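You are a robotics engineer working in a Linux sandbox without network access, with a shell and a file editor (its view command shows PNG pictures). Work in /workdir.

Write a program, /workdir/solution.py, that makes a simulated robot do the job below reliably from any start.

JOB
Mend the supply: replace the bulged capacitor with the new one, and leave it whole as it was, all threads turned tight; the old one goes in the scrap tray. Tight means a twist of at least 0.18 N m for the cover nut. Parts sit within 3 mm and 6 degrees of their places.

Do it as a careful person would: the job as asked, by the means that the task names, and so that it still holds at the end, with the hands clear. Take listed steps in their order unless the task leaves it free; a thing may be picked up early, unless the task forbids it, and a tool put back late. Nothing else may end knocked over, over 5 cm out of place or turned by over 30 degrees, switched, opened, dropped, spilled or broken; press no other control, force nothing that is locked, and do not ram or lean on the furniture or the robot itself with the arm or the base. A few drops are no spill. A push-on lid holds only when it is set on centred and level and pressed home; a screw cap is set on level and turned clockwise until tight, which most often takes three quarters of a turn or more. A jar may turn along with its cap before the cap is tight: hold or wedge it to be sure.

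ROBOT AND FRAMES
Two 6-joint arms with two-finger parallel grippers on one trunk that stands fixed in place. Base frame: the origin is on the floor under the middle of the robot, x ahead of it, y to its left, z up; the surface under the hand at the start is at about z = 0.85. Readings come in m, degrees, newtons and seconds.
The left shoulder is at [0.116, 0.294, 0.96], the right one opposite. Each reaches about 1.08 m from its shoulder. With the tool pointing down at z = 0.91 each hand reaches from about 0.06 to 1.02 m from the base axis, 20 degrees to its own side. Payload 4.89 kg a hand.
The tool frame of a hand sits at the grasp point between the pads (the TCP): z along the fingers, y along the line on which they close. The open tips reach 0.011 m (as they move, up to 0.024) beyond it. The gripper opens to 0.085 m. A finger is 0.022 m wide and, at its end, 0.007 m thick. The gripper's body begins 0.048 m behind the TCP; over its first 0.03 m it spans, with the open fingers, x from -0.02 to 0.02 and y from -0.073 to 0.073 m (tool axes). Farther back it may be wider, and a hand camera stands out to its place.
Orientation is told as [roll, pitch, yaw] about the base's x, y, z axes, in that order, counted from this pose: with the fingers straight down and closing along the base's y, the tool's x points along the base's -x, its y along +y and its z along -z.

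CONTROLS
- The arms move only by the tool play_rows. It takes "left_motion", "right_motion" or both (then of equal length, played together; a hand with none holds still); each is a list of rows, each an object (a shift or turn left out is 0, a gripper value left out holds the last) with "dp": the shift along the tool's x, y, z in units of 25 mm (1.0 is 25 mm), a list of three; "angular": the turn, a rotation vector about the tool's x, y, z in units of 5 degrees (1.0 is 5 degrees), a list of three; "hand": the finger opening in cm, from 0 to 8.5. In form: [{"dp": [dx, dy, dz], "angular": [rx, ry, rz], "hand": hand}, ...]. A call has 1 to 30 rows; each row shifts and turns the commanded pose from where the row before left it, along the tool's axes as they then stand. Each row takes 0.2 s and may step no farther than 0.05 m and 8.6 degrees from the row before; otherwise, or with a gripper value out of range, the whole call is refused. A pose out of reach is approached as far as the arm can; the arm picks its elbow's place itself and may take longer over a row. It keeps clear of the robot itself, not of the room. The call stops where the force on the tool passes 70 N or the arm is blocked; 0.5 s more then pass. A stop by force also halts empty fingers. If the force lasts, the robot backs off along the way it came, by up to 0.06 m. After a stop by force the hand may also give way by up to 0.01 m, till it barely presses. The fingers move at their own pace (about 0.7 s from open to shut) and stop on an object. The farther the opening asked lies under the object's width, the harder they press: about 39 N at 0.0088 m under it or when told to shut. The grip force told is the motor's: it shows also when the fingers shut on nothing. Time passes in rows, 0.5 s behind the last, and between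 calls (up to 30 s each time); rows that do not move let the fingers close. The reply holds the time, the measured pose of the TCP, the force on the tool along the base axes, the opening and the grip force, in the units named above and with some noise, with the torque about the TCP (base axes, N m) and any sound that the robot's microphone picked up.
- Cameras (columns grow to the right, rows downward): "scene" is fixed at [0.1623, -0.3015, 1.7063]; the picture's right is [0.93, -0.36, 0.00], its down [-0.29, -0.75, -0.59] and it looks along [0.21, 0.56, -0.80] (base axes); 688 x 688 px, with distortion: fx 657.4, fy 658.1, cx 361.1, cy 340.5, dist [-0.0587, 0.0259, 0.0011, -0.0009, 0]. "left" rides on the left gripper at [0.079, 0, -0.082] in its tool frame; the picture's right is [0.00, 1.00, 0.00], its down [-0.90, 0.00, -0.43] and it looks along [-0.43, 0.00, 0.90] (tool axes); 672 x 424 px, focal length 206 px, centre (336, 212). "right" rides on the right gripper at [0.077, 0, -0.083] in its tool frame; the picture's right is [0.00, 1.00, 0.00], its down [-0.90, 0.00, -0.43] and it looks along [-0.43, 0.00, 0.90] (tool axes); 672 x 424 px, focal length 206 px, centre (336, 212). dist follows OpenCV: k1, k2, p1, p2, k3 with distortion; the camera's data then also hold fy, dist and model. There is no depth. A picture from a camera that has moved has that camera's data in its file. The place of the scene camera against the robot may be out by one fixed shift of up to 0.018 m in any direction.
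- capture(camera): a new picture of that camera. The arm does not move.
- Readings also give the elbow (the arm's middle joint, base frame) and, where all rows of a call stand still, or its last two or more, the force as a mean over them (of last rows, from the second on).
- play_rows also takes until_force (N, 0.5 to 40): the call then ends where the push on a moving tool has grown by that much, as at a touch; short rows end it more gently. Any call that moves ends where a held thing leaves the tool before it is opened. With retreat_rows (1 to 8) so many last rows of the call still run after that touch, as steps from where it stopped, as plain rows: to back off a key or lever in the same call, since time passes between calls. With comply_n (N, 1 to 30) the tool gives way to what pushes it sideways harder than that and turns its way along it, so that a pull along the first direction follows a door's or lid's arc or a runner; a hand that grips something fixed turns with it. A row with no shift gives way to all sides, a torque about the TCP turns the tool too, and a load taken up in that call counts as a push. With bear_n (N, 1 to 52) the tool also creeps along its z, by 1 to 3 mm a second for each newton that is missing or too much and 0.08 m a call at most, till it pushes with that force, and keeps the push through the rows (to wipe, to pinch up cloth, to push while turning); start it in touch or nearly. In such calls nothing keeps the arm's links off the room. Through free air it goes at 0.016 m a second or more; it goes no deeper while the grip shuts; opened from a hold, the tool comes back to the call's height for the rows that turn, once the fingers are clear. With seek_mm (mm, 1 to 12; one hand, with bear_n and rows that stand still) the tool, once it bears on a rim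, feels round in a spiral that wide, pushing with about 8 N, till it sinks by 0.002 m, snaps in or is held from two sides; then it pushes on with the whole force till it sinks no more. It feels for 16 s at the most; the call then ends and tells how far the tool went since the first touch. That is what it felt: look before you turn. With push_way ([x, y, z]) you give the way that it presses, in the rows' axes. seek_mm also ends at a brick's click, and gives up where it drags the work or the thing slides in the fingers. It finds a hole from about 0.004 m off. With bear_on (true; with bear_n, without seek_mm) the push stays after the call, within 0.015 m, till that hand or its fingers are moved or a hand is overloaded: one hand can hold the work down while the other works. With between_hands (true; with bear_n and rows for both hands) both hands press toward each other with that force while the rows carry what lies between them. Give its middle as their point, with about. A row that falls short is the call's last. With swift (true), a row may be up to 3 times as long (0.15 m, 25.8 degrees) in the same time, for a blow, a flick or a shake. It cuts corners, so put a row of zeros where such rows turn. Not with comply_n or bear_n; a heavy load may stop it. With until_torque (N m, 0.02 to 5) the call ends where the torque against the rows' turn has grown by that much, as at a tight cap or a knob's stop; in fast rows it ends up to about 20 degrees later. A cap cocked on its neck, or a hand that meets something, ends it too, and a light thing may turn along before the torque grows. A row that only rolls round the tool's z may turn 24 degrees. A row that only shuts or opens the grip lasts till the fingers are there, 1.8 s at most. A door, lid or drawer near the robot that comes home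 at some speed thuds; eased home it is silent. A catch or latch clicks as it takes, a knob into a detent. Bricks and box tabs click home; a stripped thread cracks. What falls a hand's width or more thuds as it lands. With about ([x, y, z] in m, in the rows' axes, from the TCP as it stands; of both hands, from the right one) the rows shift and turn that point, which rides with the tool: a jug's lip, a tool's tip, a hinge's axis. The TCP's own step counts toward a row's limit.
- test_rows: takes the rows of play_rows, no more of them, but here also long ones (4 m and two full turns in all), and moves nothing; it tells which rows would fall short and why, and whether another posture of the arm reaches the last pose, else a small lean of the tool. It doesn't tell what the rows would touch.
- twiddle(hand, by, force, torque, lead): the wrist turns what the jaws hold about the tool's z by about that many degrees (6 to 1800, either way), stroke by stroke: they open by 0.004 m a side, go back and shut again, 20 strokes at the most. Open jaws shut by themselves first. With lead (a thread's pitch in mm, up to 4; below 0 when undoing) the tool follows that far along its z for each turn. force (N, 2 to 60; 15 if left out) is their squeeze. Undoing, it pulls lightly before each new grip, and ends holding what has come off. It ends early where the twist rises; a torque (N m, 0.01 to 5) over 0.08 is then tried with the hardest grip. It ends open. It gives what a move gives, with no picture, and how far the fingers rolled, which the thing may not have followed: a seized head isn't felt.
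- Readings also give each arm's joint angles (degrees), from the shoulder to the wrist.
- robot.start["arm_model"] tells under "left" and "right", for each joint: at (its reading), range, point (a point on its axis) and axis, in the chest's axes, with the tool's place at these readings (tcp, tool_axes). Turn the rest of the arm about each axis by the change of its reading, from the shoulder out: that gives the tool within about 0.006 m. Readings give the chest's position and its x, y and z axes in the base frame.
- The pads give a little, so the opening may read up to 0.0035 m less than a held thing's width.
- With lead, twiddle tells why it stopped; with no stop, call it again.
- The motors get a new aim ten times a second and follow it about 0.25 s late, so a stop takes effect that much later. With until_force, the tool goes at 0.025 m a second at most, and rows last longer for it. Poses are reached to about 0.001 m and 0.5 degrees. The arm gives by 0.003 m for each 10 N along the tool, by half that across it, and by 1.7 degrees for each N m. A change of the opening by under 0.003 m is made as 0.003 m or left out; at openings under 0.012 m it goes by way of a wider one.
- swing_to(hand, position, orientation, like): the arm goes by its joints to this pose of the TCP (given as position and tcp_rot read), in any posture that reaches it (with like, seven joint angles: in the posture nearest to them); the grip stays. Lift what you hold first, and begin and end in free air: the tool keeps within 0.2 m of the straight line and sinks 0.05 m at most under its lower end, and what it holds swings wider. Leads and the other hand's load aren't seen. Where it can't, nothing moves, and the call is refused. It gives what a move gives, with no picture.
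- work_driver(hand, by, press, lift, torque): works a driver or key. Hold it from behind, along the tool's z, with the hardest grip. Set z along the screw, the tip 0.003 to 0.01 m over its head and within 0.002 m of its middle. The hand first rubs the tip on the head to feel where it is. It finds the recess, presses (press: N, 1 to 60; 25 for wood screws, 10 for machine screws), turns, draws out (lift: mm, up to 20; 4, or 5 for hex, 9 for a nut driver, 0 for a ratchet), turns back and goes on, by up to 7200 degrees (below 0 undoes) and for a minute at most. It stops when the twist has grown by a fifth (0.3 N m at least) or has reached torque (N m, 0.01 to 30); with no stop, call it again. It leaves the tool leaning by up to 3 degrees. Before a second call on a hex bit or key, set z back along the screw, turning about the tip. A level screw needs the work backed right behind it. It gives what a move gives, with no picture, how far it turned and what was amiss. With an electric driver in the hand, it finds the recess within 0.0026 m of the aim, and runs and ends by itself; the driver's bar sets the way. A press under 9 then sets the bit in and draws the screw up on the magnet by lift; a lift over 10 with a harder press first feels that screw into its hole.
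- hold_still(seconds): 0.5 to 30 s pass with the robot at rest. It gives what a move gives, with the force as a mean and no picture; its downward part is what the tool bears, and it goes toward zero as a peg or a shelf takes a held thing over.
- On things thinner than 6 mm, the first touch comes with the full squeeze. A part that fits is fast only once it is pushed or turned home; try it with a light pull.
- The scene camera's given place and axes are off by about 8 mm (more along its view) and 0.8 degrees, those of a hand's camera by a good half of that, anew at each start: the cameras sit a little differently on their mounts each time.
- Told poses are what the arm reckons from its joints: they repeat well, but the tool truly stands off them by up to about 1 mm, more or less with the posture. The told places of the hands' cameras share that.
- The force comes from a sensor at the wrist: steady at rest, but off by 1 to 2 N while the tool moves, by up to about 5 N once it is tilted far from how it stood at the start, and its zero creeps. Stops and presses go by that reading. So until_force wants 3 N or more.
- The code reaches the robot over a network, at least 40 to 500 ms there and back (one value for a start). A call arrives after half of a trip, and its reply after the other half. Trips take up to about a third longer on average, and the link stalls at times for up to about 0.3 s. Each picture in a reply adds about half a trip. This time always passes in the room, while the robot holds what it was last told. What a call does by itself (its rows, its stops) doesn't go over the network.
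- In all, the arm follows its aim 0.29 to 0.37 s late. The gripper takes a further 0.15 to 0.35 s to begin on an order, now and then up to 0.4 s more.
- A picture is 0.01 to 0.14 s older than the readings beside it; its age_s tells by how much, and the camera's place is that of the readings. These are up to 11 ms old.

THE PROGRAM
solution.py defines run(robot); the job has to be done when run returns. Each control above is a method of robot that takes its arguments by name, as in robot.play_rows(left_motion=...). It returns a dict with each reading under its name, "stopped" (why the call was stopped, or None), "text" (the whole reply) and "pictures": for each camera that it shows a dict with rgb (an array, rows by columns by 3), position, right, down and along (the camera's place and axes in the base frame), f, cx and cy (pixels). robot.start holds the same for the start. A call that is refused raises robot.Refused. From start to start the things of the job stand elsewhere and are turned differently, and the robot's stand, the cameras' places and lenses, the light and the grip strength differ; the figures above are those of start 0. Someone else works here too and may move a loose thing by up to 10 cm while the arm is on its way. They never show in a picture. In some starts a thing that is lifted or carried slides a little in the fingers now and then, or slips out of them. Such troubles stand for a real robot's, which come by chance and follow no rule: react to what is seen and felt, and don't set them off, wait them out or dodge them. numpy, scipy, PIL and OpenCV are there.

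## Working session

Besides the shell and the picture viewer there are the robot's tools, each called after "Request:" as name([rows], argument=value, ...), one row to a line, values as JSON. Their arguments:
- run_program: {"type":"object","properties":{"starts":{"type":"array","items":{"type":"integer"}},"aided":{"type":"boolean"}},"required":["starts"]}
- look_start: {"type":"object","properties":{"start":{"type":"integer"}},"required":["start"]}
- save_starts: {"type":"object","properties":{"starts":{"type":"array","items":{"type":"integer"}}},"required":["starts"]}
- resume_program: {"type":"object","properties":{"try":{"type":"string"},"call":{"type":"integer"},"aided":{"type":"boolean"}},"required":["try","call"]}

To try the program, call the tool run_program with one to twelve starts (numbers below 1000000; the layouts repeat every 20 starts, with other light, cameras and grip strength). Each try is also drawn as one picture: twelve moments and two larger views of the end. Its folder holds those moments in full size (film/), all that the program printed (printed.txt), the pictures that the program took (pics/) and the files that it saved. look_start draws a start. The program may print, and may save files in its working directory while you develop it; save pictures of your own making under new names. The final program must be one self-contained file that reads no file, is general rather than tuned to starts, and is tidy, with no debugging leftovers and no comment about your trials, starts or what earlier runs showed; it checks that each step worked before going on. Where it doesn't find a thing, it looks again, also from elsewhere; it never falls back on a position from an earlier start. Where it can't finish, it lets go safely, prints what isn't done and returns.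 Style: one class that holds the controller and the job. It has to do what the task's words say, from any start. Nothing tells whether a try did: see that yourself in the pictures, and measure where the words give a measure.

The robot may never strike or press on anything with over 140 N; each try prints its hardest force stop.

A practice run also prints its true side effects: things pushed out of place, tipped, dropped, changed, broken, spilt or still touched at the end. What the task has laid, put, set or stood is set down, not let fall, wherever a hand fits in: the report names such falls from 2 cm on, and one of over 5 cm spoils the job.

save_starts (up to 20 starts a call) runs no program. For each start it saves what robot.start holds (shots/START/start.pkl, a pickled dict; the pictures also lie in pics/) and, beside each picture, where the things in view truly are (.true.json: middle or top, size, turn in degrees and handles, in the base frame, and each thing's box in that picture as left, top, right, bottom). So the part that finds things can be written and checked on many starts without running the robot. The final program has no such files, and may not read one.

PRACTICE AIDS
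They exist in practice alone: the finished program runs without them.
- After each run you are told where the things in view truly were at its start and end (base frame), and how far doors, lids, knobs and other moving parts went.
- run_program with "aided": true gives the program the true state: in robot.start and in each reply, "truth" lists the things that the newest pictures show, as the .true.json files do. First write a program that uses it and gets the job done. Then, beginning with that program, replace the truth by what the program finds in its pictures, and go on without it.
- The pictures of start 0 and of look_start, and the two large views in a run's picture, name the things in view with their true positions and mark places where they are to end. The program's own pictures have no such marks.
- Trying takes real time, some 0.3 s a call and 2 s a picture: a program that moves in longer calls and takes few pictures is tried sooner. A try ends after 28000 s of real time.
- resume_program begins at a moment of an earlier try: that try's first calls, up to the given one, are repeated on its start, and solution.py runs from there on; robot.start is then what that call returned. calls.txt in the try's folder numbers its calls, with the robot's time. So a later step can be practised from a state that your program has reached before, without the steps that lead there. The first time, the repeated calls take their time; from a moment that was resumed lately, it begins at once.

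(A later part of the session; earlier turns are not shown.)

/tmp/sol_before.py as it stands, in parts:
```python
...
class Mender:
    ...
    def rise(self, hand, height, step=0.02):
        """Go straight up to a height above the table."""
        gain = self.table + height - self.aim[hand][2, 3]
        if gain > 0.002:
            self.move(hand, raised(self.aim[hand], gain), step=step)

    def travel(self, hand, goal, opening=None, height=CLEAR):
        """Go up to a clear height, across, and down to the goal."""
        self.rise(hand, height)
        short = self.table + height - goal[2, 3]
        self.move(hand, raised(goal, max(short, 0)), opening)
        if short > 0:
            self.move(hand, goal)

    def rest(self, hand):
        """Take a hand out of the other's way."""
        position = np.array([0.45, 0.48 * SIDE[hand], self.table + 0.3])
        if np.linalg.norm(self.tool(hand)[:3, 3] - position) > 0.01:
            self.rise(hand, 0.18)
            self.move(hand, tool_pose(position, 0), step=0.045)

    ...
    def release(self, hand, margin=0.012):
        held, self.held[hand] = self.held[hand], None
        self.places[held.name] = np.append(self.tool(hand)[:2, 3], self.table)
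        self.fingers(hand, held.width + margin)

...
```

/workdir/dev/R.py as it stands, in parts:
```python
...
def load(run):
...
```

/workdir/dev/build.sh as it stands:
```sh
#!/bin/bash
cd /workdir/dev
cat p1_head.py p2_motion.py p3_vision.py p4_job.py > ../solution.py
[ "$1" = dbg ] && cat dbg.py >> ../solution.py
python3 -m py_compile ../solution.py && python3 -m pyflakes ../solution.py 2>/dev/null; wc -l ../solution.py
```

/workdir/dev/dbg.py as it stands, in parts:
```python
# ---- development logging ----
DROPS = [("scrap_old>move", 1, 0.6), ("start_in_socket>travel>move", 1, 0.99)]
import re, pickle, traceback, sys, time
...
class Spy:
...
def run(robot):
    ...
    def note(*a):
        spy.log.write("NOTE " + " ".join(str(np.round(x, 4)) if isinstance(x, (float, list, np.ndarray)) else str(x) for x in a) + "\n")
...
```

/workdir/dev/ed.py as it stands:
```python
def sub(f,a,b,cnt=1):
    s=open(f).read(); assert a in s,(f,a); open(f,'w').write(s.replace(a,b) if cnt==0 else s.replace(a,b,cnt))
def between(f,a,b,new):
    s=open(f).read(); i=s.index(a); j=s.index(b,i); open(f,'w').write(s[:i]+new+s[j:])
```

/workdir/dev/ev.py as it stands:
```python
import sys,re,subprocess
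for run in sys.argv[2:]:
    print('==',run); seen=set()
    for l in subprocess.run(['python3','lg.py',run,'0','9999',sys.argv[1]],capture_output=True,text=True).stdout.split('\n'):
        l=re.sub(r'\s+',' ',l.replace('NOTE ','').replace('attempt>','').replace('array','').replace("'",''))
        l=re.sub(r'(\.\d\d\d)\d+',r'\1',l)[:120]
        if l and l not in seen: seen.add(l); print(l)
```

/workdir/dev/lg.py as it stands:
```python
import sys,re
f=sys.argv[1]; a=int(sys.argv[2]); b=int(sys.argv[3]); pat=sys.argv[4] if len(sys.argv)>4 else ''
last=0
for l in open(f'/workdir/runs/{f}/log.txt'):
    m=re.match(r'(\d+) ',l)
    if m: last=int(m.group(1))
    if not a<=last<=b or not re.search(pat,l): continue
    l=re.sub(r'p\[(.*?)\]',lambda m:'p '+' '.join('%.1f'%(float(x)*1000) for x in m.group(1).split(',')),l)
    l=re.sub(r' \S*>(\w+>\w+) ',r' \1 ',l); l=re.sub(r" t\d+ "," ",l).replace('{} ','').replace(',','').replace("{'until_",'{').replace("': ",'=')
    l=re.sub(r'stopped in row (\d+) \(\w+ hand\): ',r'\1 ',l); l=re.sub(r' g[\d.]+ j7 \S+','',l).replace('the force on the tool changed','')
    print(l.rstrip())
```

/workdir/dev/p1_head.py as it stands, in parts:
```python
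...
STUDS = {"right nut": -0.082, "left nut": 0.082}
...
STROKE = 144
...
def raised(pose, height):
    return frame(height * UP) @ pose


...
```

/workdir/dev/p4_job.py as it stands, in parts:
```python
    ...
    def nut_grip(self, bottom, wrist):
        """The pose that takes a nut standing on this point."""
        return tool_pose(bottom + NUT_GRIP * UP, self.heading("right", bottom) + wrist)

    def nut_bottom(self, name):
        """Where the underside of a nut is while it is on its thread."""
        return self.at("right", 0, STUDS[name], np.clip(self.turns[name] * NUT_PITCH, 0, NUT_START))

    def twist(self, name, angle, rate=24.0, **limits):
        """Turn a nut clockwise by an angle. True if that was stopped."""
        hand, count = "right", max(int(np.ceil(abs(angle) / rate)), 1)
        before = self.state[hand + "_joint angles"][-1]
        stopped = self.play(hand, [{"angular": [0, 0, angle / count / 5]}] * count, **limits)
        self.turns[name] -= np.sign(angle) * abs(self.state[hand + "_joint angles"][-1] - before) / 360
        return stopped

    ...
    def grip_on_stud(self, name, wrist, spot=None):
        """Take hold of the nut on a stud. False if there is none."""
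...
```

```bash
cd /workdir/dev; grep -B7 "NOTE tight" ../runs/030_start55/log.txt | sed 's/attempt>//; s/put_on_nut>tighten>//' | cut -c1-200 | tail -17
```

```text
276 t600 r twist {'until_torque': 0.12} p[0.5168, 0.042, 0.9463] r[0.2, 0.2, -110.6] F[1.1, 0.8, -2.6] M[-0.04, 0.12, -0.03] w0.0256 g42.7 j7 144.1  
277 t605 r regrip {} p[0.5161, 0.0425, 0.9466] r[-0.4, -0.1, 177.4] F[0.4, 0.0, 0.5] M[-0.02, 0.04, -0.01] w0.036 g0.1 j7 -144.0  
278 t607 r regrip>grasp>shut_on>fingers {} p[0.5161, 0.042, 0.9466] r[-0.3, 0.0, 177.3] F[0.3, -1.8, 1.2] M[-0.1, 0.06, -0.01] w0.026 g42.9 j7 -144.0  
279 t609 r twist {'until_torque': 0.12} p[0.5167, 0.0422, 0.946] r[0.0, -0.2, 43.6] F[0.8, 0.6, 0.3] M[-0.27, -0.1, -0.14] w0.0256 g43.0 j7 -10.1 STOP stopped in row 8 (right hand): the torque grew by
280 t612 r regrip {} p[0.5167, 0.0422, 0.9459] r[0.1, -0.1, 177.7] F[0.6, 0.0, -0.1] M[0.01, 0.08, -0.01] w0.0364 g0.1 j7 -144.2  
281 t614 r regrip>grasp>shut_on>fingers {} p[0.5166, 0.0421, 0.946] r[0.0, -0.1, 177.7] F[1.1, 0.3, -0.2] M[-0.2, 0.02, 0.03] w0.0256 g42.7 j7 -144.3  
282 t618 r twist {'until_torque': 0.3} p[0.5167, 0.042, 0.946] r[0.0, 0.1, 156.1] F[0.0, 0.3, 0.4] M[0.09, 0.02, -0.29] w0.0256 g42.8 j7 -122.7 STOP stopped in row 8 (right hand): the torque grew by t
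NOTE tight 0.3975 -0.29
--
329 t721 r twist {'until_torque': 0.12} p[0.5166, -0.1224, 0.9469] r[0.1, -0.1, -124.8] F[2.5, -4.7, 0.6] M[0.01, 0.13, 0.0] w0.0256 g42.8 j7 143.7  
330 t725 r regrip {} p[0.516, -0.1211, 0.9467] r[-0.1, 0.0, 163.1] F[-0.3, 0.6, 0.7] M[-0.1, -0.05, -0.02] w0.036 g0.0 j7 -144.1  
331 t727 r regrip>grasp>shut_on>fingers {} p[0.5156, -0.1218, 0.9469] r[0.0, 0.0, 162.9] F[-1.7, -2.2, 1.6] M[-0.14, -0.12, -0.04] w0.0256 g42.8 j7 -144.0  
332 t730 r twist {'until_torque': 0.12} p[0.5175, -0.1219, 0.9466] r[0.0, -0.2, 19.9] F[1.2, 0.6, -0.1] M[-0.31, -0.01, -0.14] w0.0256 g43.4 j7 -1.0 STOP stopped in row 8 (right hand): the torque grew
333 t732 r regrip {} p[0.5164, -0.1212, 0.9466] r[0.0, -0.1, 163.6] F[0.4, -0.1, 0.0] M[0.0, 0.04, -0.01] w0.036 g0.1 j7 -144.6  
334 t734 r regrip>grasp>shut_on>fingers {} p[0.5163, -0.1221, 0.9468] r[0.2, -0.2, 163.4] F[-0.6, -2.6, 0.8] M[-0.05, 0.0, 0.04] w0.0256 g42.5 j7 -144.5  
335 t738 r twist {'until_torque': 0.3} p[0.5161, -0.1217, 0.9464] r[-0.1, -0.2, 140.1] F[1.2, 1.3, 0.1] M[-0.28, 0.06, -0.11] w0.0256 g43.1 j7 -121.3 STOP stopped in row 9 (right hand): the torque gre
NOTE tight 0.3672 -0.11
```

```bash
cd /workdir/dev; python3 - <<'E'
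from ed import *
sub('dbg.py','DROPS = [("scrap_old>move", 1, 0.6), ("start_in_socket>travel>move", 1, 0.99)]','DROPS = []; CHECK = True')
sub('dbg.py','''        m.run()
''','''        m.run()
        if CHECK: torque_check(m)
''')
open('dbg.py','a').write('''def torque_check(m):
    def yaw(name):
        ts = [t for t in m.robot.capture(camera="right")["truth"] if t["name"] == "cover nut"]
        t = min(ts, key=lambda t: np.linalg.norm(np.array(t["centre"]) - m.nut_bottom(name)))
        return t.get("turn", t.get("yaw"))
    for name in STUDS:
        out = []
        for torque in (0.18, 0.24, 0.30, 0.36):
            m.travel("right", raised(m.nut_grip(m.nut_bottom(name), STROKE), 0.035), opening=0.04, height=0.12)
            out.append(yaw(name))
            m.grip_on_stud(name, STROKE); m.twist(name, 45, rate=1.5, until_torque=torque); m.release("right"); m.rise("right", 0.12)
        m.travel("right", raised(m.nut_grip(m.nut_bottom(name), STROKE), 0.035), opening=0.04, height=0.12)
        m.note("CHECK", name, str(out + [yaw(name)]))
    m.rest("right")
''')
E
python3 -c "
import json;d=json.load(open(__import__('glob').glob('../shots/3/pics/*right.true.json')[0]));print(d[0] if isinstance(d,list) else str(d)[:600])"; ./build.sh dbg
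```

```text
{'time_s': 0.0, 'things': [{'name': 'capacitor cover', 'centre': [0.466, -0.04, 0.908], 'size': [0.194, 0.044, 0.024], 'yaw': -90.0, 'tilt': 0, 'foot_top_z': [0.896, 0.92], 'box': [394, 114, 542, 148]}, {'name': 'smoothing capacitor', 'centre': [0.466, 0.006, 0.89], 'size': [0.025, 0.025, 0.047], 'yaw': -90.0, 'tilt': 0, 'foot_top_z': [0.866, 0.913]}, {'name': 'new capacitor', 'centre': [0.391, -0.075, 0.862], 'size': [0.025, 0.025, 0.047], 'yaw': -80.0, 'tilt': 90, 'foot_top_z': [0.85, 0.875], 'box': [419, 61, 455, 86]}, {'name': 'smoothing capacitor', 'centre': [0.466, -0.086, 0.89], 'size':
1445 ../solution.py
```

Request:
run_program(starts=[56,57,58,59,60,61,62,63,71], aided=true)

```text
start 56: the program ran to its end; ended at 1043 s after 511 calls; force stops 0; side effects: none; picture: runs/032_start56/film.png
truly, at the start (base frame, m): capacitor cover middle [0.366, 0.01, 0.908], turned -90.0 degrees; smoothing capacitor middle [0.366, 0.056, 0.89], turned -90.0 degrees; new capacitor middle [0.398, -0.164, 0.862], turned 141.0 degrees; smoothing capacitor middle [0.366, -0.036, 0.89], turned -90.0 degrees; cover nut middle [0.366, 0.092, 0.928], turned -90.0 degrees; cover nut middle [0.366, -0.072, 0.928], turned -90.0 degrees; bulged capacitor middle [0.366, 0.01, 0.89], turned -90.0 degrees; scrap tray top [0.39, 0.223, 0.854], turned 64.0 degrees; print key middle [0.581, 0.285, 0.907], slid to -0.0 (shut 0.0, open 0.002); printer switch middle [0.583, 0.217, 0.913], slid to 0.0 (shut 0.0, open 0.014); printer lid middle [0.653, 0.25, 0.908], turned to -0.0 degrees (shut 0.0, open 100.0); label printer middle [0.611, 0.25, 0.877], turned -90.0 degrees; tester cover middle [0.564, -0.128, 0.92], turned to -0.0 degrees (shut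 0.0, open 100.0); 1000 microfarad 16 volt radial capacitor middle [0.57, 0.399, 0.86], turned 16.0 degrees; tester start key middle [0.558, -0.215, 0.902], slid to -0.0 (shut 0.0, open 0.002); tester switch middle [0.555, -0.263, 0.908], slid to 0.0 (shut 0.0, open 0.014)
truly, at the end (base frame, m): capacitor cover middle [0.366, 0.009, 0.908], turned -90.0 degrees; smoothing capacitor middle [0.366, 0.056, 0.89], turned -90.0 degrees; new capacitor middle [0.366, 0.01, 0.89], turned -90.0 degrees; smoothing capacitor middle [0.366, -0.036, 0.89], turned -90.0 degrees; cover nut middle [0.366, 0.092, 0.928], turned 14.0 degrees; cover nut middle [0.366, -0.072, 0.928], turned 121.0 degrees; bulged capacitor middle [0.385, 0.211, 0.867], turned -25.0 degrees; 1000 microfarad 16 volt radial capacitor middle [0.57, 0.451, 0.86], turned 0.0 degrees; 1000 microfarad 16 volt radial capacitor middle [0.57, 0.425, 0.86], turned 8.0 degrees; reject tray middle [0.57, 0.425, 0.861], turned -90.0 degrees; print key middle [0.581, 0.285, 0.907], slid to -0.0 (shut 0.0, open 0.002); tester switch middle [0.555, -0.263, 0.908], slid to 0.0 (shut 0.0, open 0.014); lot card middle [0.57, 0.62, 0.85], turned -90.0 degrees; rubber stamp middle [0.69, 0.55, 0.889], turned -90.0 degrees; weighing tray middle [0.675, 0.425, 0.861], turned -90.0 degrees; tester start key middle [0.558, -0.215, 0.902], slid to -0.0 (shut 0.0, open 0.002)
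truly, parts that move: print key slides from 0 (shut) to 2 (open) mm: -0 at the start, -0 to -0 on the way, -0 at the end; printer switch slides from 0 (shut) to 14 (open) mm: 0 at the start, 0 to 0 on the way, 0 at the end; printer lid turns from 0 (shut) to 100 (open) degrees: -0 at the start, -0 to -0 on the way, -0 at the end; tester cover turns from 0 (shut) to 100 (open) degrees: -0 at the start, -0 to -0 on the way, -0 at the end; tester start key slides from 0 (shut) to 2 (open) mm: -0 at the start, -0 to -0 on the way, -0 at the end; tester switch slides from 0 (shut) to 14 (open) mm: 0 at the start, 0 to 0 on the way, 0 at the end; tester dial turns from 0 (shut) to 120 (open) degrees: 0 at the start, 0 to 0 on the way, 0 at the end; parts scale tare button slides from 0 (shut) to 2 (open) mm: -0 at the start, -0 to -0 on the way, -0 at the end
Trouble: something is in the way of the new capacitor
Trouble: something is in the way of the new capacitor
Done.

start 57: the program ran to its end; ended at 871 s after 463 calls; force stops 0; side effects: none; picture: runs/032_start57/film.png
truly, at the start (base frame, m): capacitor cover middle [0.366, 0.01, 0.908], turned -90.0 degrees; smoothing capacitor middle [0.366, 0.056, 0.89], turned -90.0 degrees; new capacitor middle [0.324, -0.248, 0.862], turned 24.0 degrees; smoothing capacitor middle [0.366, -0.036, 0.89], turned -90.0 degrees; cover nut middle [0.366, 0.092, 0.928], turned -90.0 degrees; cover nut middle [0.366, -0.072, 0.928], turned -90.0 degrees; bulged capacitor middle [0.366, 0.01, 0.89], turned -90.0 degrees; scrap tray top [0.424, 0.227, 0.854], turned -115.0 degrees; print key middle [0.581, 0.285, 0.907], slid to -0.0 (shut 0.0, open 0.002); printer switch middle [0.583, 0.217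, 0.913], slid to 0.0 (shut 0.0, open 0.014); printer lid middle [0.653, 0.25, 0.908], turned to -0.0 degrees (shut 0.0, open 100.0); label printer middle [0.611, 0.25, 0.877], turned -90.0 degrees; scrap tray middle [0.424, 0.227, 0.863], turned -115.0 degrees; tester cover middle [0.564, -0.128, 0.92], turned to -0.0 degrees (shut 0.0, open 100.0); 1000 microfarad 16 volt radial capacitor middle [0.57, 0.399, 0.86], turned 16.0 degrees; 1000 microfarad 16 volt radial capacitor middle [0.57, 0.425, 0.86], turned 8.0 degrees
truly, at the end (base frame, m): capacitor cover middle [0.365, 0.009, 0.908], turned -90.0 degrees; smoothing capacitor middle [0.366, 0.056, 0.89], turned -90.0 degrees; new capacitor middle [0.366, 0.01, 0.89], turned -90.0 degrees; smoothing capacitor middle [0.366, -0.036, 0.89], turned -90.0 degrees; cover nut middle [0.366, 0.092, 0.928], turned -53.0 degrees; cover nut middle [0.366, -0.072, 0.928], turned 112.0 degrees; bulged capacitor middle [0.421, 0.221, 0.867], turned 155.0 degrees; scrap tray top [0.424, 0.226, 0.854], turned -115.0 degrees; 1000 microfarad 16 volt radial capacitor middle [0.57, 0.451, 0.86], turned 0.0 degrees; 1000 microfarad 16 volt radial capacitor middle [0.57, 0.425, 0.86], turned 8.0 degrees; reject tray middle [0.57, 0.425, 0.861], turned -90.0 degrees; 1000 microfarad 16 volt radial capacitor middle [0.57, 0.399, 0.86], turned 16.0 degrees; print key middle [0.581, 0.285, 0.907], slid to -0.0 (shut 0.0, open 0.002); tester switch middle [0.555, -0.263, 0.908], slid to 0.0 (shut 0.0, open 0.014); lot card middle [0.57, 0.62, 0.85], turned -90.0 degrees; rubber stamp middle [0.69, 0.55, 0.889], turned -90.0 degrees
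truly, parts that move: print key slides from 0 (shut) to 2 (open) mm: -0 at the start, -0 to -0 on the way, -0 at the end; printer switch slides from 0 (shut) to 14 (open) mm: 0 at the start, 0 to 0 on the way, 0 at the end; printer lid turns from 0 (shut) to 100 (open) degrees: -0 at the start, -0 to -0 on the way, -0 at the end; tester cover turns from 0 (shut) to 100 (open) degrees: -0 at the start, -0 to -0 on the way, -0 at the end; tester start key slides from 0 (shut) to 2 (open) mm: -0 at the start, -0 to -0 on the way, -0 at the end; tester switch slides from 0 (shut) to 14 (open) mm: 0 at the start, 0 to 0 on the way, 0 at the end; parts scale tare button slides from 0 (shut) to 2 (open) mm: -0 at the start, -0 to -0 on the way, -0 at the end; tester dial turns from 0 (shut) to 120 (open) degrees: 0 at the start, 0 to 0 on the way, 0 at the end
Trouble: the cover slipped out of the right hand
Done.

start 58: the program ran to its end; ended at 837 s after 441 calls; force stops 0; side effects: none; picture: runs/032_start58/film.png
truly, at the start (base frame, m): capacitor cover middle [0.416, -0.04, 0.908], turned -90.0 degrees; smoothing capacitor middle [0.416, 0.006, 0.89], turned -90.0 degrees; new capacitor middle [0.528, -0.177, 0.862], turned -150.0 degrees; smoothing capacitor middle [0.416, -0.086, 0.89], turned -90.0 degrees; cover nut middle [0.416, 0.042, 0.928], turned -90.0 degrees; cover nut middle [0.416, -0.122, 0.928], turned -90.0 degrees; bulged capacitor middle [0.416, -0.04, 0.89], turned -90.0 degrees; scrap tray top [0.41, 0.17, 0.854], turned -69.0 degrees; tester dial middle [0.668, -0.275, 0.909], turned to 0.0 degrees (shut 0.0, open 120.0); tester switch middle [0.605, -0.313, 0.908], slid to 0.0 (shut 0.0, open 0.014);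 tester cover middle [0.614, -0.178, 0.92], turned to -0.0 degrees (shut 0.0, open 100.0); tester start key middle [0.608, -0.265, 0.902], slid to -0.0 (shut 0.0, open 0.002); capacitor tester middle [0.66, -0.24, 0.9], turned -90.0 degrees; small foam holder middle [0.424, -0.216, 0.86], turned -76.0 degrees; parts scale tare button middle [0.589, -0.055, 0.869], slid to -0.0 (shut 0.0, open 0.002); printer switch middle [0.633, 0.167, 0.913], slid to 0.0 (shut 0.0, open 0.014)
truly, at the end (base frame, m): capacitor cover middle [0.416, -0.039, 0.908], turned -90.0 degrees; smoothing capacitor middle [0.416, 0.006, 0.89], turned -90.0 degrees; new capacitor middle [0.416, -0.04, 0.89], turned -90.0 degrees; smoothing capacitor middle [0.416, -0.086, 0.89], turned -90.0 degrees; cover nut middle [0.416, 0.042, 0.928], turned -52.0 degrees; cover nut middle [0.416, -0.122, 0.928], turned 133.0 degrees; bulged capacitor middle [0.403, 0.188, 0.867], turned -159.0 degrees; scrap tray top [0.409, 0.17, 0.854], turned -69.0 degrees; tester switch middle [0.605, -0.313, 0.908], slid to 0.0 (shut 0.0, open 0.014); reject tray middle [0.62, 0.375, 0.861], turned -90.0 degrees; tester start key middle [0.608, -0.265, 0.902], slid to -0.0 (shut 0.0, open 0.002); tester dial middle [0.668, -0.275, 0.909], turned to 0.0 degrees (shut 0.0, open 120.0); print key middle [0.631, 0.235, 0.907], slid to -0.0 (shut 0.0, open 0.002); small foam holder middle [0.424, -0.216, 0.86], turned -76.0 degrees; tester cover middle [0.614, -0.178, 0.92], turned to -0.0 degrees (shut 0.0, open 100.0); weighing tray middle [0.725, 0.375, 0.861], turned -90.0 degrees
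truly, parts that move: tester dial turns from 0 (shut) to 120 (open) degrees: 0 at the start, 0 to 0 on the way, 0 at the end; tester switch slides from 0 (shut) to 14 (open) mm: 0 at the start, 0 to 0 on the way, 0 at the end; tester cover turns from 0 (shut) to 100 (open) degrees: -0 at the start, -0 to -0 on the way, -0 at the end; tester start key slides from 0 (shut) to 2 (open) mm: -0 at the start, -0 to -0 on the way, -0 at the end; parts scale tare button slides from 0 (shut) to 2 (open) mm: -0 at the start, -0 to -0 on the way, -0 at the end; printer switch slides from 0 (shut) to 14 (open) mm: 0 at the start, 0 to 0 on the way, 0 at the end; print key slides from 0 (shut) to 2 (open) mm: -0 at the start, -0 to -0 on the way, -0 at the end; printer lid turns from 0 (shut) to 100 (open) degrees: -0 at the start, -0 to -0 on the way, -0 at the end
Done.

start 59: the program ran to its end; ended at 947 s after 480 calls; force stops 0; side effects: none; picture: runs/032_start59/film.png
truly, at the start (base frame, m): capacitor cover middle [0.316, 0.06, 0.908], turned -90.0 degrees; smoothing capacitor middle [0.316, 0.106, 0.89], turned -90.0 degrees; new capacitor middle [0.246, -0.198, 0.862], turned -110.0 degrees; smoothing capacitor middle [0.316, 0.014, 0.89], turned -90.0 degrees; cover nut middle [0.316, 0.142, 0.928], turned -90.0 degrees; cover nut middle [0.316, -0.022, 0.928], turned -90.0 degrees; bulged capacitor middle [0.316, 0.06, 0.89], turned -90.0 degrees; scrap tray top [0.323, 0.242, 0.854], turned -18.0 degrees; tester cover middle [0.514, -0.078, 0.92], turned to -0.0 degrees (shut 0.0, open 100.0); tester dial middle [0.568, -0.175, 0.909], turned to 0.0 degrees (shut 0.0, open 120.0); tester start key middle [0.508, -0.165, 0.902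], slid to -0.0 (shut 0.0, open 0.002); tester switch middle [0.505, -0.213, 0.908], slid to 0.0 (shut 0.0, open 0.014); capacitor tester middle [0.56, -0.14, 0.9], turned -90.0 degrees; print key middle [0.531, 0.335, 0.907], slid to -0.0 (shut 0.0, open 0.002); printer switch middle [0.533, 0.267, 0.913], slid to 0.0 (shut 0.0, open 0.014); printer lid middle [0.603, 0.3, 0.908], turned to -0.0 degrees (shut 0.0, open 100.0)
truly, at the end (base frame, m): capacitor cover middle [0.316, 0.059, 0.908], turned -90.0 degrees; smoothing capacitor middle [0.316, 0.106, 0.89], turned -90.0 degrees; new capacitor middle [0.316, 0.06, 0.89], turned -90.0 degrees; smoothing capacitor middle [0.316, 0.014, 0.89], turned -90.0 degrees; cover nut middle [0.316, 0.142, 0.928], turned -52.0 degrees; cover nut middle [0.316, -0.022, 0.928], turned -53.0 degrees; bulged capacitor middle [0.308, 0.247, 0.867], turned -108.0 degrees; scrap tray top [0.322, 0.243, 0.854], turned -18.0 degrees; print key middle [0.531, 0.335, 0.907], slid to -0.0 (shut 0.0, open 0.002); 1000 microfarad 16 volt radial capacitor middle [0.52, 0.475, 0.86], turned 8.0 degrees; 1000 microfarad 16 volt radial capacitor middle [0.52, 0.501, 0.86], turned 0.0 degrees; 1000 microfarad 16 volt radial capacitor middle [0.52, 0.449, 0.86], turned 16.0 degrees; reject tray middle [0.52, 0.475, 0.861], turned -90.0 degrees; printer switch middle [0.533, 0.267, 0.913], slid to 0.0 (shut 0.0, open 0.014); printer lid middle [0.603, 0.3, 0.908], turned to -0.0 degrees (shut 0.0, open 100.0); weighing tray middle [0.625, 0.475, 0.861], turned -90.0 degrees
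truly, parts that move: tester cover turns from 0 (shut) to 100 (open) degrees: -0 at the start, -0 to -0 on the way, -0 at the end; tester dial turns from 0 (shut) to 120 (open) degrees: 0 at the start, 0 to 0 on the way, 0 at the end; tester start key slides from 0 (shut) to 2 (open) mm: -0 at the start, -0 to -0 on the way, -0 at the end; tester switch slides from 0 (shut) to 14 (open) mm: 0 at the start, 0 to 0 on the way, 0 at the end; print key slides from 0 (shut) to 2 (open) mm: -0 at the start, -0 to -0 on the way, -0 at the end; printer switch slides from 0 (shut) to 14 (open) mm: 0 at the start, 0 to 0 on the way, 0 at the end; printer lid turns from 0 (shut) to 100 (open) degrees: -0 at the start, -0 to -0 on the way, -0 at the end; parts scale tare button slides from 0 (shut) to 2 (open) mm: -0 at the start, -0 to -0 on the way, -0 at the end
Trouble: something is in the way of the cover
Done.

start 60: the program ran to its end; ended at 899 s after 456 calls; force stops 0; side effects: none; picture: runs/032_start60/film.png
truly, at the start (base frame, m): capacitor cover middle [0.366, 0.06, 0.908], turned -90.0 degrees; new capacitor middle [0.284, -0.046, 0.862], turned -28.0 degrees; cover nut middle [0.366, 0.142, 0.928], turned -90.0 degrees; cover nut middle [0.366, -0.022, 0.928], turned -90.0 degrees; scrap tray top [0.428, 0.281, 0.854], turned 121.0 degrees; print key middle [0.581, 0.335, 0.907], slid to -0.0 (shut 0.0, open 0.002); tester cover middle [0.564, -0.078, 0.92], turned to -0.0 degrees (shut 0.0, open 100.0); printer switch middle [0.583, 0.267, 0.913], slid to 0.0 (shut 0.0, open 0.014); scrap tray middle [0.428, 0.281, 0.863], turned 121.0 degrees; 1000 microfarad 16 volt radial capacitor middle [0.57, 0.449, 0.86], turned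 16.0 degrees; tester start key middle [0.558, -0.165, 0.902], slid to -0.0 (shut 0.0, open 0.002); printer lid middle [0.653, 0.3, 0.908], turned to -0.0 degrees (shut 0.0, open 100.0); 1000 microfarad 16 volt radial capacitor middle [0.57, 0.475, 0.86], turned 8.0 degrees; label printer middle [0.611, 0.3, 0.877], turned -90.0 degrees; reject tray middle [0.57, 0.475, 0.861], turned -90.0 degrees; tester switch middle [0.555, -0.213, 0.908], slid to 0.0 (shut 0.0, open 0.014)
truly, at the end (base frame, m): capacitor cover middle [0.367, 0.059, 0.908], turned -90.0 degrees; smoothing capacitor middle [0.366, 0.106, 0.89], turned -90.0 degrees; new capacitor middle [0.366, 0.06, 0.89], turned -90.0 degrees; smoothing capacitor middle [0.366, 0.014, 0.89], turned -90.0 degrees; cover nut middle [0.366, 0.142, 0.928], turned -53.0 degrees; cover nut middle [0.366, -0.022, 0.928], turned -54.0 degrees; bulged capacitor middle [0.44, 0.262, 0.867], turned 30.0 degrees; scrap tray top [0.428, 0.281, 0.854], turned 121.0 degrees; print key middle [0.581, 0.335, 0.907], slid to -0.0 (shut 0.0, open 0.002); 1000 microfarad 16 volt radial capacitor middle [0.57, 0.475, 0.86], turned 8.0 degrees; 1000 microfarad 16 volt radial capacitor middle [0.57, 0.501, 0.86], turned 0.0 degrees; 1000 microfarad 16 volt radial capacitor middle [0.57, 0.449, 0.86], turned 16.0 degrees; reject tray middle [0.57, 0.475, 0.861], turned -90.0 degrees; printer switch middle [0.583, 0.267, 0.913], slid to 0.0 (shut 0.0, open 0.014); scrap tray middle [0.428, 0.281, 0.863], turned 121.0 degrees; printer lid middle [0.653, 0.3, 0.908], turned to -0.0 degrees (shut 0.0, open 100.0)
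truly, parts that move: print key slides from 0 (shut) to 2 (open) mm: -0 at the start, -0 to -0 on the way, -0 at the end; tester cover turns from 0 (shut) to 100 (open) degrees: -0 at the start, -0 to -0 on the way, -0 at the end; printer switch slides from 0 (shut) to 14 (open) mm: 0 at the start, 0 to 0 on the way, 0 at the end; tester start key slides from 0 (shut) to 2 (open) mm: -0 at the start, -0 to -0 on the way, -0 at the end; printer lid turns from 0 (shut) to 100 (open) degrees: -0 at the start, -0 to -0 on the way, -0 at the end; tester switch slides from 0 (shut) to 14 (open) mm: 0 at the start, 0 to 0 on the way, 0 at the end; tester dial turns from 0 (shut) to 120 (open) degrees: 0 at the start, 0 to 0 on the way, 0 at the end; parts scale tare button slides from 0 (shut) to 2 (open) mm: -0 at the start, -0 to -0 on the way, -0 at the end
Done.

start 61: the program ran to its end; ended at 913 s after 459 calls; force stops 0; side effects: none; picture: runs/032_start61/film.png
truly, at the start (base frame, m): capacitor cover middle [0.416, -0.04, 0.908], turned -90.0 degrees; smoothing capacitor middle [0.416, 0.006, 0.89], turned -90.0 degrees; new capacitor middle [0.329, -0.119, 0.862], turned -139.0 degrees; smoothing capacitor middle [0.416, -0.086, 0.89], turned -90.0 degrees; cover nut middle [0.416, 0.042, 0.928], turned -90.0 degrees; cover nut middle [0.416, -0.122, 0.928], turned -90.0 degrees; bulged capacitor middle [0.416, -0.04, 0.89], turned -90.0 degrees; scrap tray top [0.489, 0.191, 0.854], turned -111.0 degrees; tester cover middle [0.614, -0.178, 0.92], turned to -0.0 degrees (shut 0.0, open 100.0); tester start key middle [0.608, -0.265, 0.902], slid to -0.0 (shut 0.0, open 0.002); tester switch middle [0.605, -0.313, 0.908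], slid to 0.0 (shut 0.0, open 0.014); tester dial middle [0.668, -0.275, 0.909], turned to 0.0 degrees (shut 0.0, open 120.0); capacitor tester middle [0.66, -0.24, 0.9], turned -90.0 degrees; small foam holder middle [0.497, -0.226, 0.86], turned -96.0 degrees; print key middle [0.631, 0.235, 0.907], slid to -0.0 (shut 0.0, open 0.002); printer switch middle [0.633, 0.167, 0.913], slid to 0.0 (shut 0.0, open 0.014)
truly, at the end (base frame, m): capacitor cover middle [0.415, -0.04, 0.908], turned -90.0 degrees; smoothing capacitor middle [0.416, 0.006, 0.89], turned -90.0 degrees; new capacitor middle [0.416, -0.04, 0.89], turned -90.0 degrees; smoothing capacitor middle [0.416, -0.086, 0.89], turned -90.0 degrees; cover nut middle [0.416, 0.042, 0.928], turned -49.0 degrees; cover nut middle [0.416, -0.122, 0.928], turned 127.0 degrees; bulged capacitor middle [0.476, 0.171, 0.867], turned 170.0 degrees; scrap tray top [0.488, 0.189, 0.854], turned -112.0 degrees; tester switch middle [0.605, -0.313, 0.908], slid to 0.0 (shut 0.0, open 0.014); 1000 microfarad 16 volt radial capacitor middle [0.62, 0.375, 0.86], turned 8.0 degrees; reject tray middle [0.62, 0.375, 0.861], turned -90.0 degrees; 1000 microfarad 16 volt radial capacitor middle [0.62, 0.349, 0.86], turned 16.0 degrees; tester start key middle [0.608, -0.265, 0.902], slid to -0.0 (shut 0.0, open 0.002); tester dial middle [0.668, -0.275, 0.909], turned to 0.0 degrees (shut 0.0, open 120.0); small foam holder middle [0.497, -0.226, 0.86], turned -96.0 degrees; print key middle [0.631, 0.235, 0.907], slid to -0.0 (shut 0.0, open 0.002)
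truly, parts that move: tester cover turns from 0 (shut) to 100 (open) degrees: -0 at the start, -0 to -0 on the way, -0 at the end; tester start key slides from 0 (shut) to 2 (open) mm: -0 at the start, -0 to -0 on the way, -0 at the end; tester switch slides from 0 (shut) to 14 (open) mm: 0 at the start, 0 to 0 on the way, 0 at the end; tester dial turns from 0 (shut) to 120 (open) degrees: 0 at the start, 0 to 0 on the way, 0 at the end; print key slides from 0 (shut) to 2 (open) mm: -0 at the start, -0 to -0 on the way, -0 at the end; printer switch slides from 0 (shut) to 14 (open) mm: 0 at the start, 0 to 0 on the way, 0 at the end; parts scale tare button slides from 0 (shut) to 2 (open) mm: -0 at the start, -0 to -0 on the way, -0 at the end; printer lid turns from 0 (shut) to 100 (open) degrees: -0 at the start, -0 to -0 on the way, -0 at the end
Trouble: the cover slipped out of the right hand
Done.

start 62: the program ran to its end; ended at 836 s after 439 calls; force stops 0; side effects: none; picture: runs/032_start62/film.png
truly, at the start (base frame, m): capacitor cover middle [0.416, 0.06, 0.908], turned -90.0 degrees; smoothing capacitor middle [0.416, 0.106, 0.89], turned -90.0 degrees; new capacitor middle [0.498, -0.14, 0.862], turned -98.0 degrees; smoothing capacitor middle [0.416, 0.014, 0.89], turned -90.0 degrees; cover nut middle [0.416, 0.142, 0.928], turned -90.0 degrees; cover nut middle [0.416, -0.022, 0.928], turned -90.0 degrees; bulged capacitor middle [0.416, 0.06, 0.89], turned -90.0 degrees; scrap tray top [0.432, 0.282, 0.854], turned -66.0 degrees; print key middle [0.631, 0.335, 0.907], slid to -0.0 (shut 0.0, open 0.002); printer switch middle [0.633, 0.267, 0.913], slid to 0.0 (shut 0.0, open 0.014); tester cover middle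 [0.614, -0.078, 0.92], turned to -0.0 degrees (shut 0.0, open 100.0); printer lid middle [0.703, 0.3, 0.908], turned to -0.0 degrees (shut 0.0, open 100.0); tester start key middle [0.608, -0.165, 0.902], slid to -0.0 (shut 0.0, open 0.002); small foam holder middle [0.443, -0.149, 0.86], turned -71.0 degrees; label printer middle [0.661, 0.3, 0.877], turned -90.0 degrees; tester switch middle [0.605, -0.213, 0.908], slid to 0.0 (shut 0.0, open 0.014)
truly, at the end (base frame, m): capacitor cover middle [0.415, 0.06, 0.908], turned -90.0 degrees; smoothing capacitor middle [0.416, 0.106, 0.89], turned -90.0 degrees; new capacitor middle [0.416, 0.06, 0.89], turned -90.0 degrees; smoothing capacitor middle [0.416, 0.014, 0.89], turned -90.0 degrees; cover nut middle [0.416, 0.142, 0.928], turned -52.0 degrees; cover nut middle [0.416, -0.022, 0.928], turned 117.0 degrees; bulged capacitor middle [0.427, 0.293, 0.867], turned 23.0 degrees; scrap tray top [0.431, 0.283, 0.854], turned -66.0 degrees; print key middle [0.631, 0.335, 0.907], slid to -0.0 (shut 0.0, open 0.002); 1000 microfarad 16 volt radial capacitor middle [0.62, 0.475, 0.86], turned 8.0 degrees; 1000 microfarad 16 volt radial capacitor middle [0.62, 0.501, 0.86], turned 0.0 degrees; 1000 microfarad 16 volt radial capacitor middle [0.62, 0.449, 0.86], turned 16.0 degrees; reject tray middle [0.62, 0.475, 0.861], turned -90.0 degrees; scrap tray middle [0.431, 0.283, 0.863], turned -66.0 degrees; printer switch middle [0.633, 0.267, 0.913], slid to 0.0 (shut 0.0, open 0.014); tester switch middle [0.605, -0.213, 0.908], slid to 0.0 (shut 0.0, open 0.014)
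truly, parts that move: print key slides from 0 (shut) to 2 (open) mm: -0 at the start, -0 to -0 on the way, -0 at the end; printer switch slides from 0 (shut) to 14 (open) mm: 0 at the start, 0 to 0 on the way, 0 at the end; tester cover turns from 0 (shut) to 100 (open) degrees: -0 at the start, -0 to -0 on the way, -0 at the end; printer lid turns from 0 (shut) to 100 (open) degrees: -0 at the start, -0 to -0 on the way, -0 at the end; tester start key slides from 0 (shut) to 2 (open) mm: -0 at the start, -0 to -0 on the way, -0 at the end; tester switch slides from 0 (shut) to 14 (open) mm: 0 at the start, 0 to 0 on the way, 0 at the end; tester dial turns from 0 (shut) to 120 (open) degrees: 0 at the start, 0 to 0 on the way, 0 at the end; parts scale tare button slides from 0 (shut) to 2 (open) mm: -0 at the start, -0 to -0 on the way, -0 at the end
Done.

start 63: the program ran to its end; ended at 847 s after 439 calls; force stops 0; side effects: none; picture: runs/032_start63/film.png
truly, at the start (base frame, m): capacitor cover middle [0.466, -0.04, 0.908], turned -90.0 degrees; new capacitor middle [0.391, -0.075, 0.862], turned -80.0 degrees; smoothing capacitor middle [0.466, -0.086, 0.89], turned -90.0 degrees; cover nut middle [0.466, 0.042, 0.928], turned -90.0 degrees; cover nut middle [0.466, -0.122, 0.928], turned -90.0 degrees; scrap tray top [0.513, 0.139, 0.854], turned -6.0 degrees; print key middle [0.681, 0.235, 0.907], slid to -0.0 (shut 0.0, open 0.002); printer switch middle [0.683, 0.167, 0.913], slid to 0.0 (shut 0.0, open 0.014); 1000 microfarad 16 volt radial capacitor middle [0.67, 0.349, 0.86], turned 16.0 degrees; 1000 microfarad 16 volt radial capacitor middle [0.67, 0.375, 0.86], turned 8.0 degrees; reject tray middle [0.67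, 0.375, 0.861], turned -90.0 degrees; 1000 microfarad 16 volt radial capacitor middle [0.67, 0.401, 0.86], turned 0.0 degrees; printer lid middle [0.753, 0.2, 0.908], turned to -0.0 degrees (shut 0.0, open 100.0); label printer middle [0.711, 0.2, 0.877], turned -90.0 degrees; scrap tray middle [0.513, 0.139, 0.863], turned -6.0 degrees; tester cover middle [0.664, -0.178, 0.92], turned to -0.0 degrees (shut 0.0, open 100.0)
truly, at the end (base frame, m): capacitor cover middle [0.466, -0.04, 0.908], turned -90.0 degrees; smoothing capacitor middle [0.466, 0.006, 0.89], turned -90.0 degrees; new capacitor middle [0.466, -0.04, 0.89], turned -90.0 degrees; smoothing capacitor middle [0.466, -0.086, 0.89], turned -90.0 degrees; cover nut middle [0.466, 0.042, 0.928], turned -53.0 degrees; cover nut middle [0.466, -0.122, 0.928], turned 122.0 degrees; bulged capacitor middle [0.533, 0.137, 0.867], turned -96.0 degrees; scrap tray top [0.514, 0.139, 0.854], turned -6.0 degrees; tester switch middle [0.655, -0.313, 0.908], slid to 0.0 (shut 0.0, open 0.014); small foam holder middle [0.489, -0.254, 0.86], turned -79.0 degrees; 1000 microfarad 16 volt radial capacitor middle [0.67, 0.401, 0.86], turned 0.0 degrees; 1000 microfarad 16 volt radial capacitor middle [0.67, 0.375, 0.86], turned 8.0 degrees; reject tray middle [0.67, 0.375, 0.861], turned -90.0 degrees; lot card middle [0.67, 0.57, 0.85], turned -90.0 degrees; 1000 microfarad 16 volt radial capacitor middle [0.67, 0.349, 0.86], turned 16.0 degrees; tester start key middle [0.658, -0.265, 0.902], slid to -0.0 (shut 0.0, open 0.002)
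truly, parts that move: print key slides from 0 (shut) to 2 (open) mm: -0 at the start, -0 to -0 on the way, -0 at the end; printer switch slides from 0 (shut) to 14 (open) mm: 0 at the start, 0 to 0 on the way, 0 at the end; printer lid turns from 0 (shut) to 100 (open) degrees: -0 at the start, -0 to -0 on the way, -0 at the end; tester cover turns from 0 (shut) to 100 (open) degrees: -0 at the start, -0 to -0 on the way, -0 at the end; tester switch slides from 0 (shut) to 14 (open) mm: 0 at the start, 0 to 0 on the way, 0 at the end; tester start key slides from 0 (shut) to 2 (open) mm: -0 at the start, -0 to -0 on the way, -0 at the end; tester dial turns from 0 (shut) to 120 (open) degrees: 0 at the start, 0 to 0 on the way, 0 at the end; parts scale tare button slides from 0 (shut) to 2 (open) mm: -0 at the start, -0 to -0 on the way, -0 at the end
Done.

start 71: the program ran to its end; ended at 990 s after 465 calls; force stops 0; side effects: none; picture: runs/032_start71/film.png
truly, at the start (base frame, m): capacitor cover middle [0.366, -0.04, 0.908], turned -90.0 degrees; smoothing capacitor middle [0.366, 0.006, 0.89], turned -90.0 degrees; new capacitor middle [0.345, -0.289, 0.862], turned 31.0 degrees; smoothing capacitor middle [0.366, -0.086, 0.89], turned -90.0 degrees; cover nut middle [0.366, 0.042, 0.928], turned -90.0 degrees; cover nut middle [0.366, -0.122, 0.928], turned -90.0 degrees; bulged capacitor middle [0.366, -0.04, 0.89], turned -90.0 degrees; scrap tray top [0.348, 0.179, 0.854], turned -84.0 degrees; printer switch middle [0.583, 0.167, 0.913], slid to 0.0 (shut 0.0, open 0.014); print key middle [0.581, 0.235, 0.907], slid to -0.0 (shut 0.0, open 0.002); printer lid middle [0.653, 0.2, 0.908], turned to -0.0 degrees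 (shut 0.0, open 100.0); tester switch middle [0.555, -0.313, 0.908], slid to 0.0 (shut 0.0, open 0.014); label printer middle [0.611, 0.2, 0.877], turned -90.0 degrees; tester start key middle [0.558, -0.265, 0.902], slid to -0.0 (shut 0.0, open 0.002); tester cover middle [0.564, -0.178, 0.92], turned to -0.0 degrees (shut 0.0, open 100.0); tester dial middle [0.618, -0.275, 0.909], turned to 0.0 degrees (shut 0.0, open 120.0)
truly, at the end (base frame, m): capacitor cover middle [0.367, -0.04, 0.908], turned -90.0 degrees; smoothing capacitor middle [0.366, 0.006, 0.89], turned -90.0 degrees; new capacitor middle [0.366, -0.04, 0.89], turned -90.0 degrees; smoothing capacitor middle [0.366, -0.086, 0.89], turned -90.0 degrees; cover nut middle [0.366, 0.042, 0.928], turned -54.0 degrees; cover nut middle [0.366, -0.122, 0.928], turned 115.0 degrees; bulged capacitor middle [0.363, 0.156, 0.867], turned -171.0 degrees; scrap tray top [0.348, 0.178, 0.854], turned -84.0 degrees; tester switch middle [0.555, -0.313, 0.908], slid to 0.0 (shut 0.0, open 0.014); 1000 microfarad 16 volt radial capacitor middle [0.57, 0.401, 0.86], turned 0.0 degrees; 1000 microfarad 16 volt radial capacitor middle [0.57, 0.375, 0.86], turned 8.0 degrees; reject tray middle [0.57, 0.375, 0.861], turned -90.0 degrees; lot card middle [0.57, 0.57, 0.85], turned -90.0 degrees; 1000 microfarad 16 volt radial capacitor middle [0.57, 0.349, 0.86], turned 16.0 degrees; tester start key middle [0.558, -0.265, 0.902], slid to -0.0 (shut 0.0, open 0.002); tester dial middle [0.618, -0.275, 0.909], turned to 0.0 degrees (shut 0.0, open 120.0)
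truly, parts that move: printer switch slides from 0 (shut) to 14 (open) mm: 0 at the start, 0 to 0 on the way, 0 at the end; print key slides from 0 (shut) to 2 (open) mm: -0 at the start, -0 to -0 on the way, -0 at the end; printer lid turns from 0 (shut) to 100 (open) degrees: -0 at the start, -0 to -0 on the way, -0 at the end; tester switch slides from 0 (shut) to 14 (open) mm: 0 at the start, 0 to 0 on the way, 0 at the end; tester start key slides from 0 (shut) to 2 (open) mm: -0 at the start, -0 to -0 on the way, -0 at the end; tester cover turns from 0 (shut) to 100 (open) degrees: -0 at the start, -0 to -0 on the way, -0 at the end; tester dial turns from 0 (shut) to 120 (open) degrees: 0 at the start, 0 to 0 on the way, 0 at the end; parts scale tare button slides from 0 (shut) to 2 (open) mm: -0 at the start, -0 to -0 on the way, -0 at the end
Done.
```

```bash
cd /workdir/dev; cat > qs.py <<'E'
import sys,re,glob,os
for r in sorted(glob.glob('/workdir/runs/'+sys.argv[1]+'*')):
    o=[]
    for l in open(r+'/log.txt'):
        if not re.match(r'NOTE (cover high|nut high|tight|deep|pressed|lean |cover off|CHECK|TROUBLE)',l): continue
        w=l.split(); n=re.findall(r'-?\d+\.?\d*(?:e-?\d+)?',l)
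        if w[1]=='tight': o.append('T%.2f'%float(n[0]))
        elif w[1]=='TROUBLE': o.append('!')
        elif w[1]=='CHECK': o.append('['+' '.join('%d'%((float(x)-float(n[0])+180)%360-180) for x in n[1:])+']')
        elif w[1]=='lean': o.append('L'+n[0])
        elif w[2]=='off': o.append('off(%s,%s)'%(n[0],n[1]))
        else: o.append(w[1][0]+'%.1f'%(float(n[0])*1e3))
    print(os.path.basename(r)[9:],' '.join(o))
E
python3 qs.py 032; python3 ev.py 'TROUBLE|gaps|rests new|lean |pick_new>reach' 032_start56
```

```text
56 L0 ! L20 ! L-20 d-6.7 p-0.4 c0.0 off(-0.25,-1.03) n3.8 T-0.39 n4.1 n5.9 n0.9 T0.38 [-1 -2 -3 -5] [-5 -15 -21 -22]
57 L0 d-7.3 p-0.5 ! c-0.5 off(-0.72,-0.69) n0.5 T0.43 n2.8 T0.32 [0 1 0 -1] [-3 -10 -15 -20]
58 L20 d-5.2 p-1.2 p-1.3 c-0.0 off(-0.52,1.07) n0.8 T0.45 n0.4 T0.37 [0 -9 -11 -12] [-12 -13 -14 -19]
59 L0 d-8.8 p-0.6 ! c10.8 c11.3 c10.5 c12.3 c0.3 off(-0.06,-0.82) n3.2 T0.40 n0.5 T0.38 [1 1 1 1] [-9 -11 -15 -21]
60 L0 d-8.3 p-1.1 p-1.1 c-0.1 off(0.47,-0.78) n4.4 n4.8 n-0.3 T0.41 n0.6 T0.41 [0 -1 -2 -5] [-8 -11 -16 -22]
61 L0 d-8.9 p-0.1 ! c0.4 off(-0.61,-0.11) n0.1 T0.42 n0.6 T0.37 [1 1 -2 -2] [0 -1 -4 -7]
62 L0 d-4.2 p-0.4 c-0.0 off(-0.6,0.36) n0.7 T0.43 n0.2 T0.35 [0 -1 -3 -13] [-5 -14 -16 -21]
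63 L5 d-3.9 p-0.3 c-0.3 off(-0.22,-0.17) n0.5 T0.37 n2.7 T0.35 [-1 -2 -3 -10] [-7 -10 -19 -21]
71 L0 d-8.3 p-0.2 c-0.1 off(0.69,0.2) n0.3 T0.43 n0.5 T0.33 [0 0 0 -1] [-3 -11 -13 -19]
== 032_start56
rests new capacitor 0.202 0.0 90 [ 395.789 -167.419 862.295] 45.0
gaps [0.032 0.017] [ 0.397 -0.166 0.863 ] 51.340
lean 0 [0.007 0.007 0.007 0.002 0. 0. 0. 0. 0. ]
174 r reach>feel {force=4.0} p 402.5 -155.8 883.6 r[-0.3 0.1 -128.6] F[-0.4 0.5 0.0] M[-0.07 -0.05 -0.01] w0.040 STOP 16
TROUBLE something is in the way of the new capacitor
rests new capacitor 0.219 0.0 90 [ 395.748 -167.485 862.295] 45.0
gaps [0.032 0.018] [ 0.396 -0.166 0.863 ] 50.710
lean 20 [0.009 0.012 0.017 0.020 0.019 0.015 0.008 0.003 0.000]
202 r reach>feel {force=4.0} p 414.1 -164.7 896.1 r[-20.1 0.2 -129.3] F[1.2 1.2 3.1] M[-0.26 0.07 0.13] w0.031 STOP 13 t
rests new capacitor 0.213 0.0 90 [ 396.707 -167.552 862.295] 45.0
lean -20 [0.008 0.011 0.017 0.019 0.020 0.019 0.017 0.019 0.020]
230 r reach>feel {force=4.0} p 398.8 -152.8 882.1 r[20.0 0.0 -128.6] F[-1.4 -1.6 0.0] M[0.2 -0.13 0.06] w0.030
```

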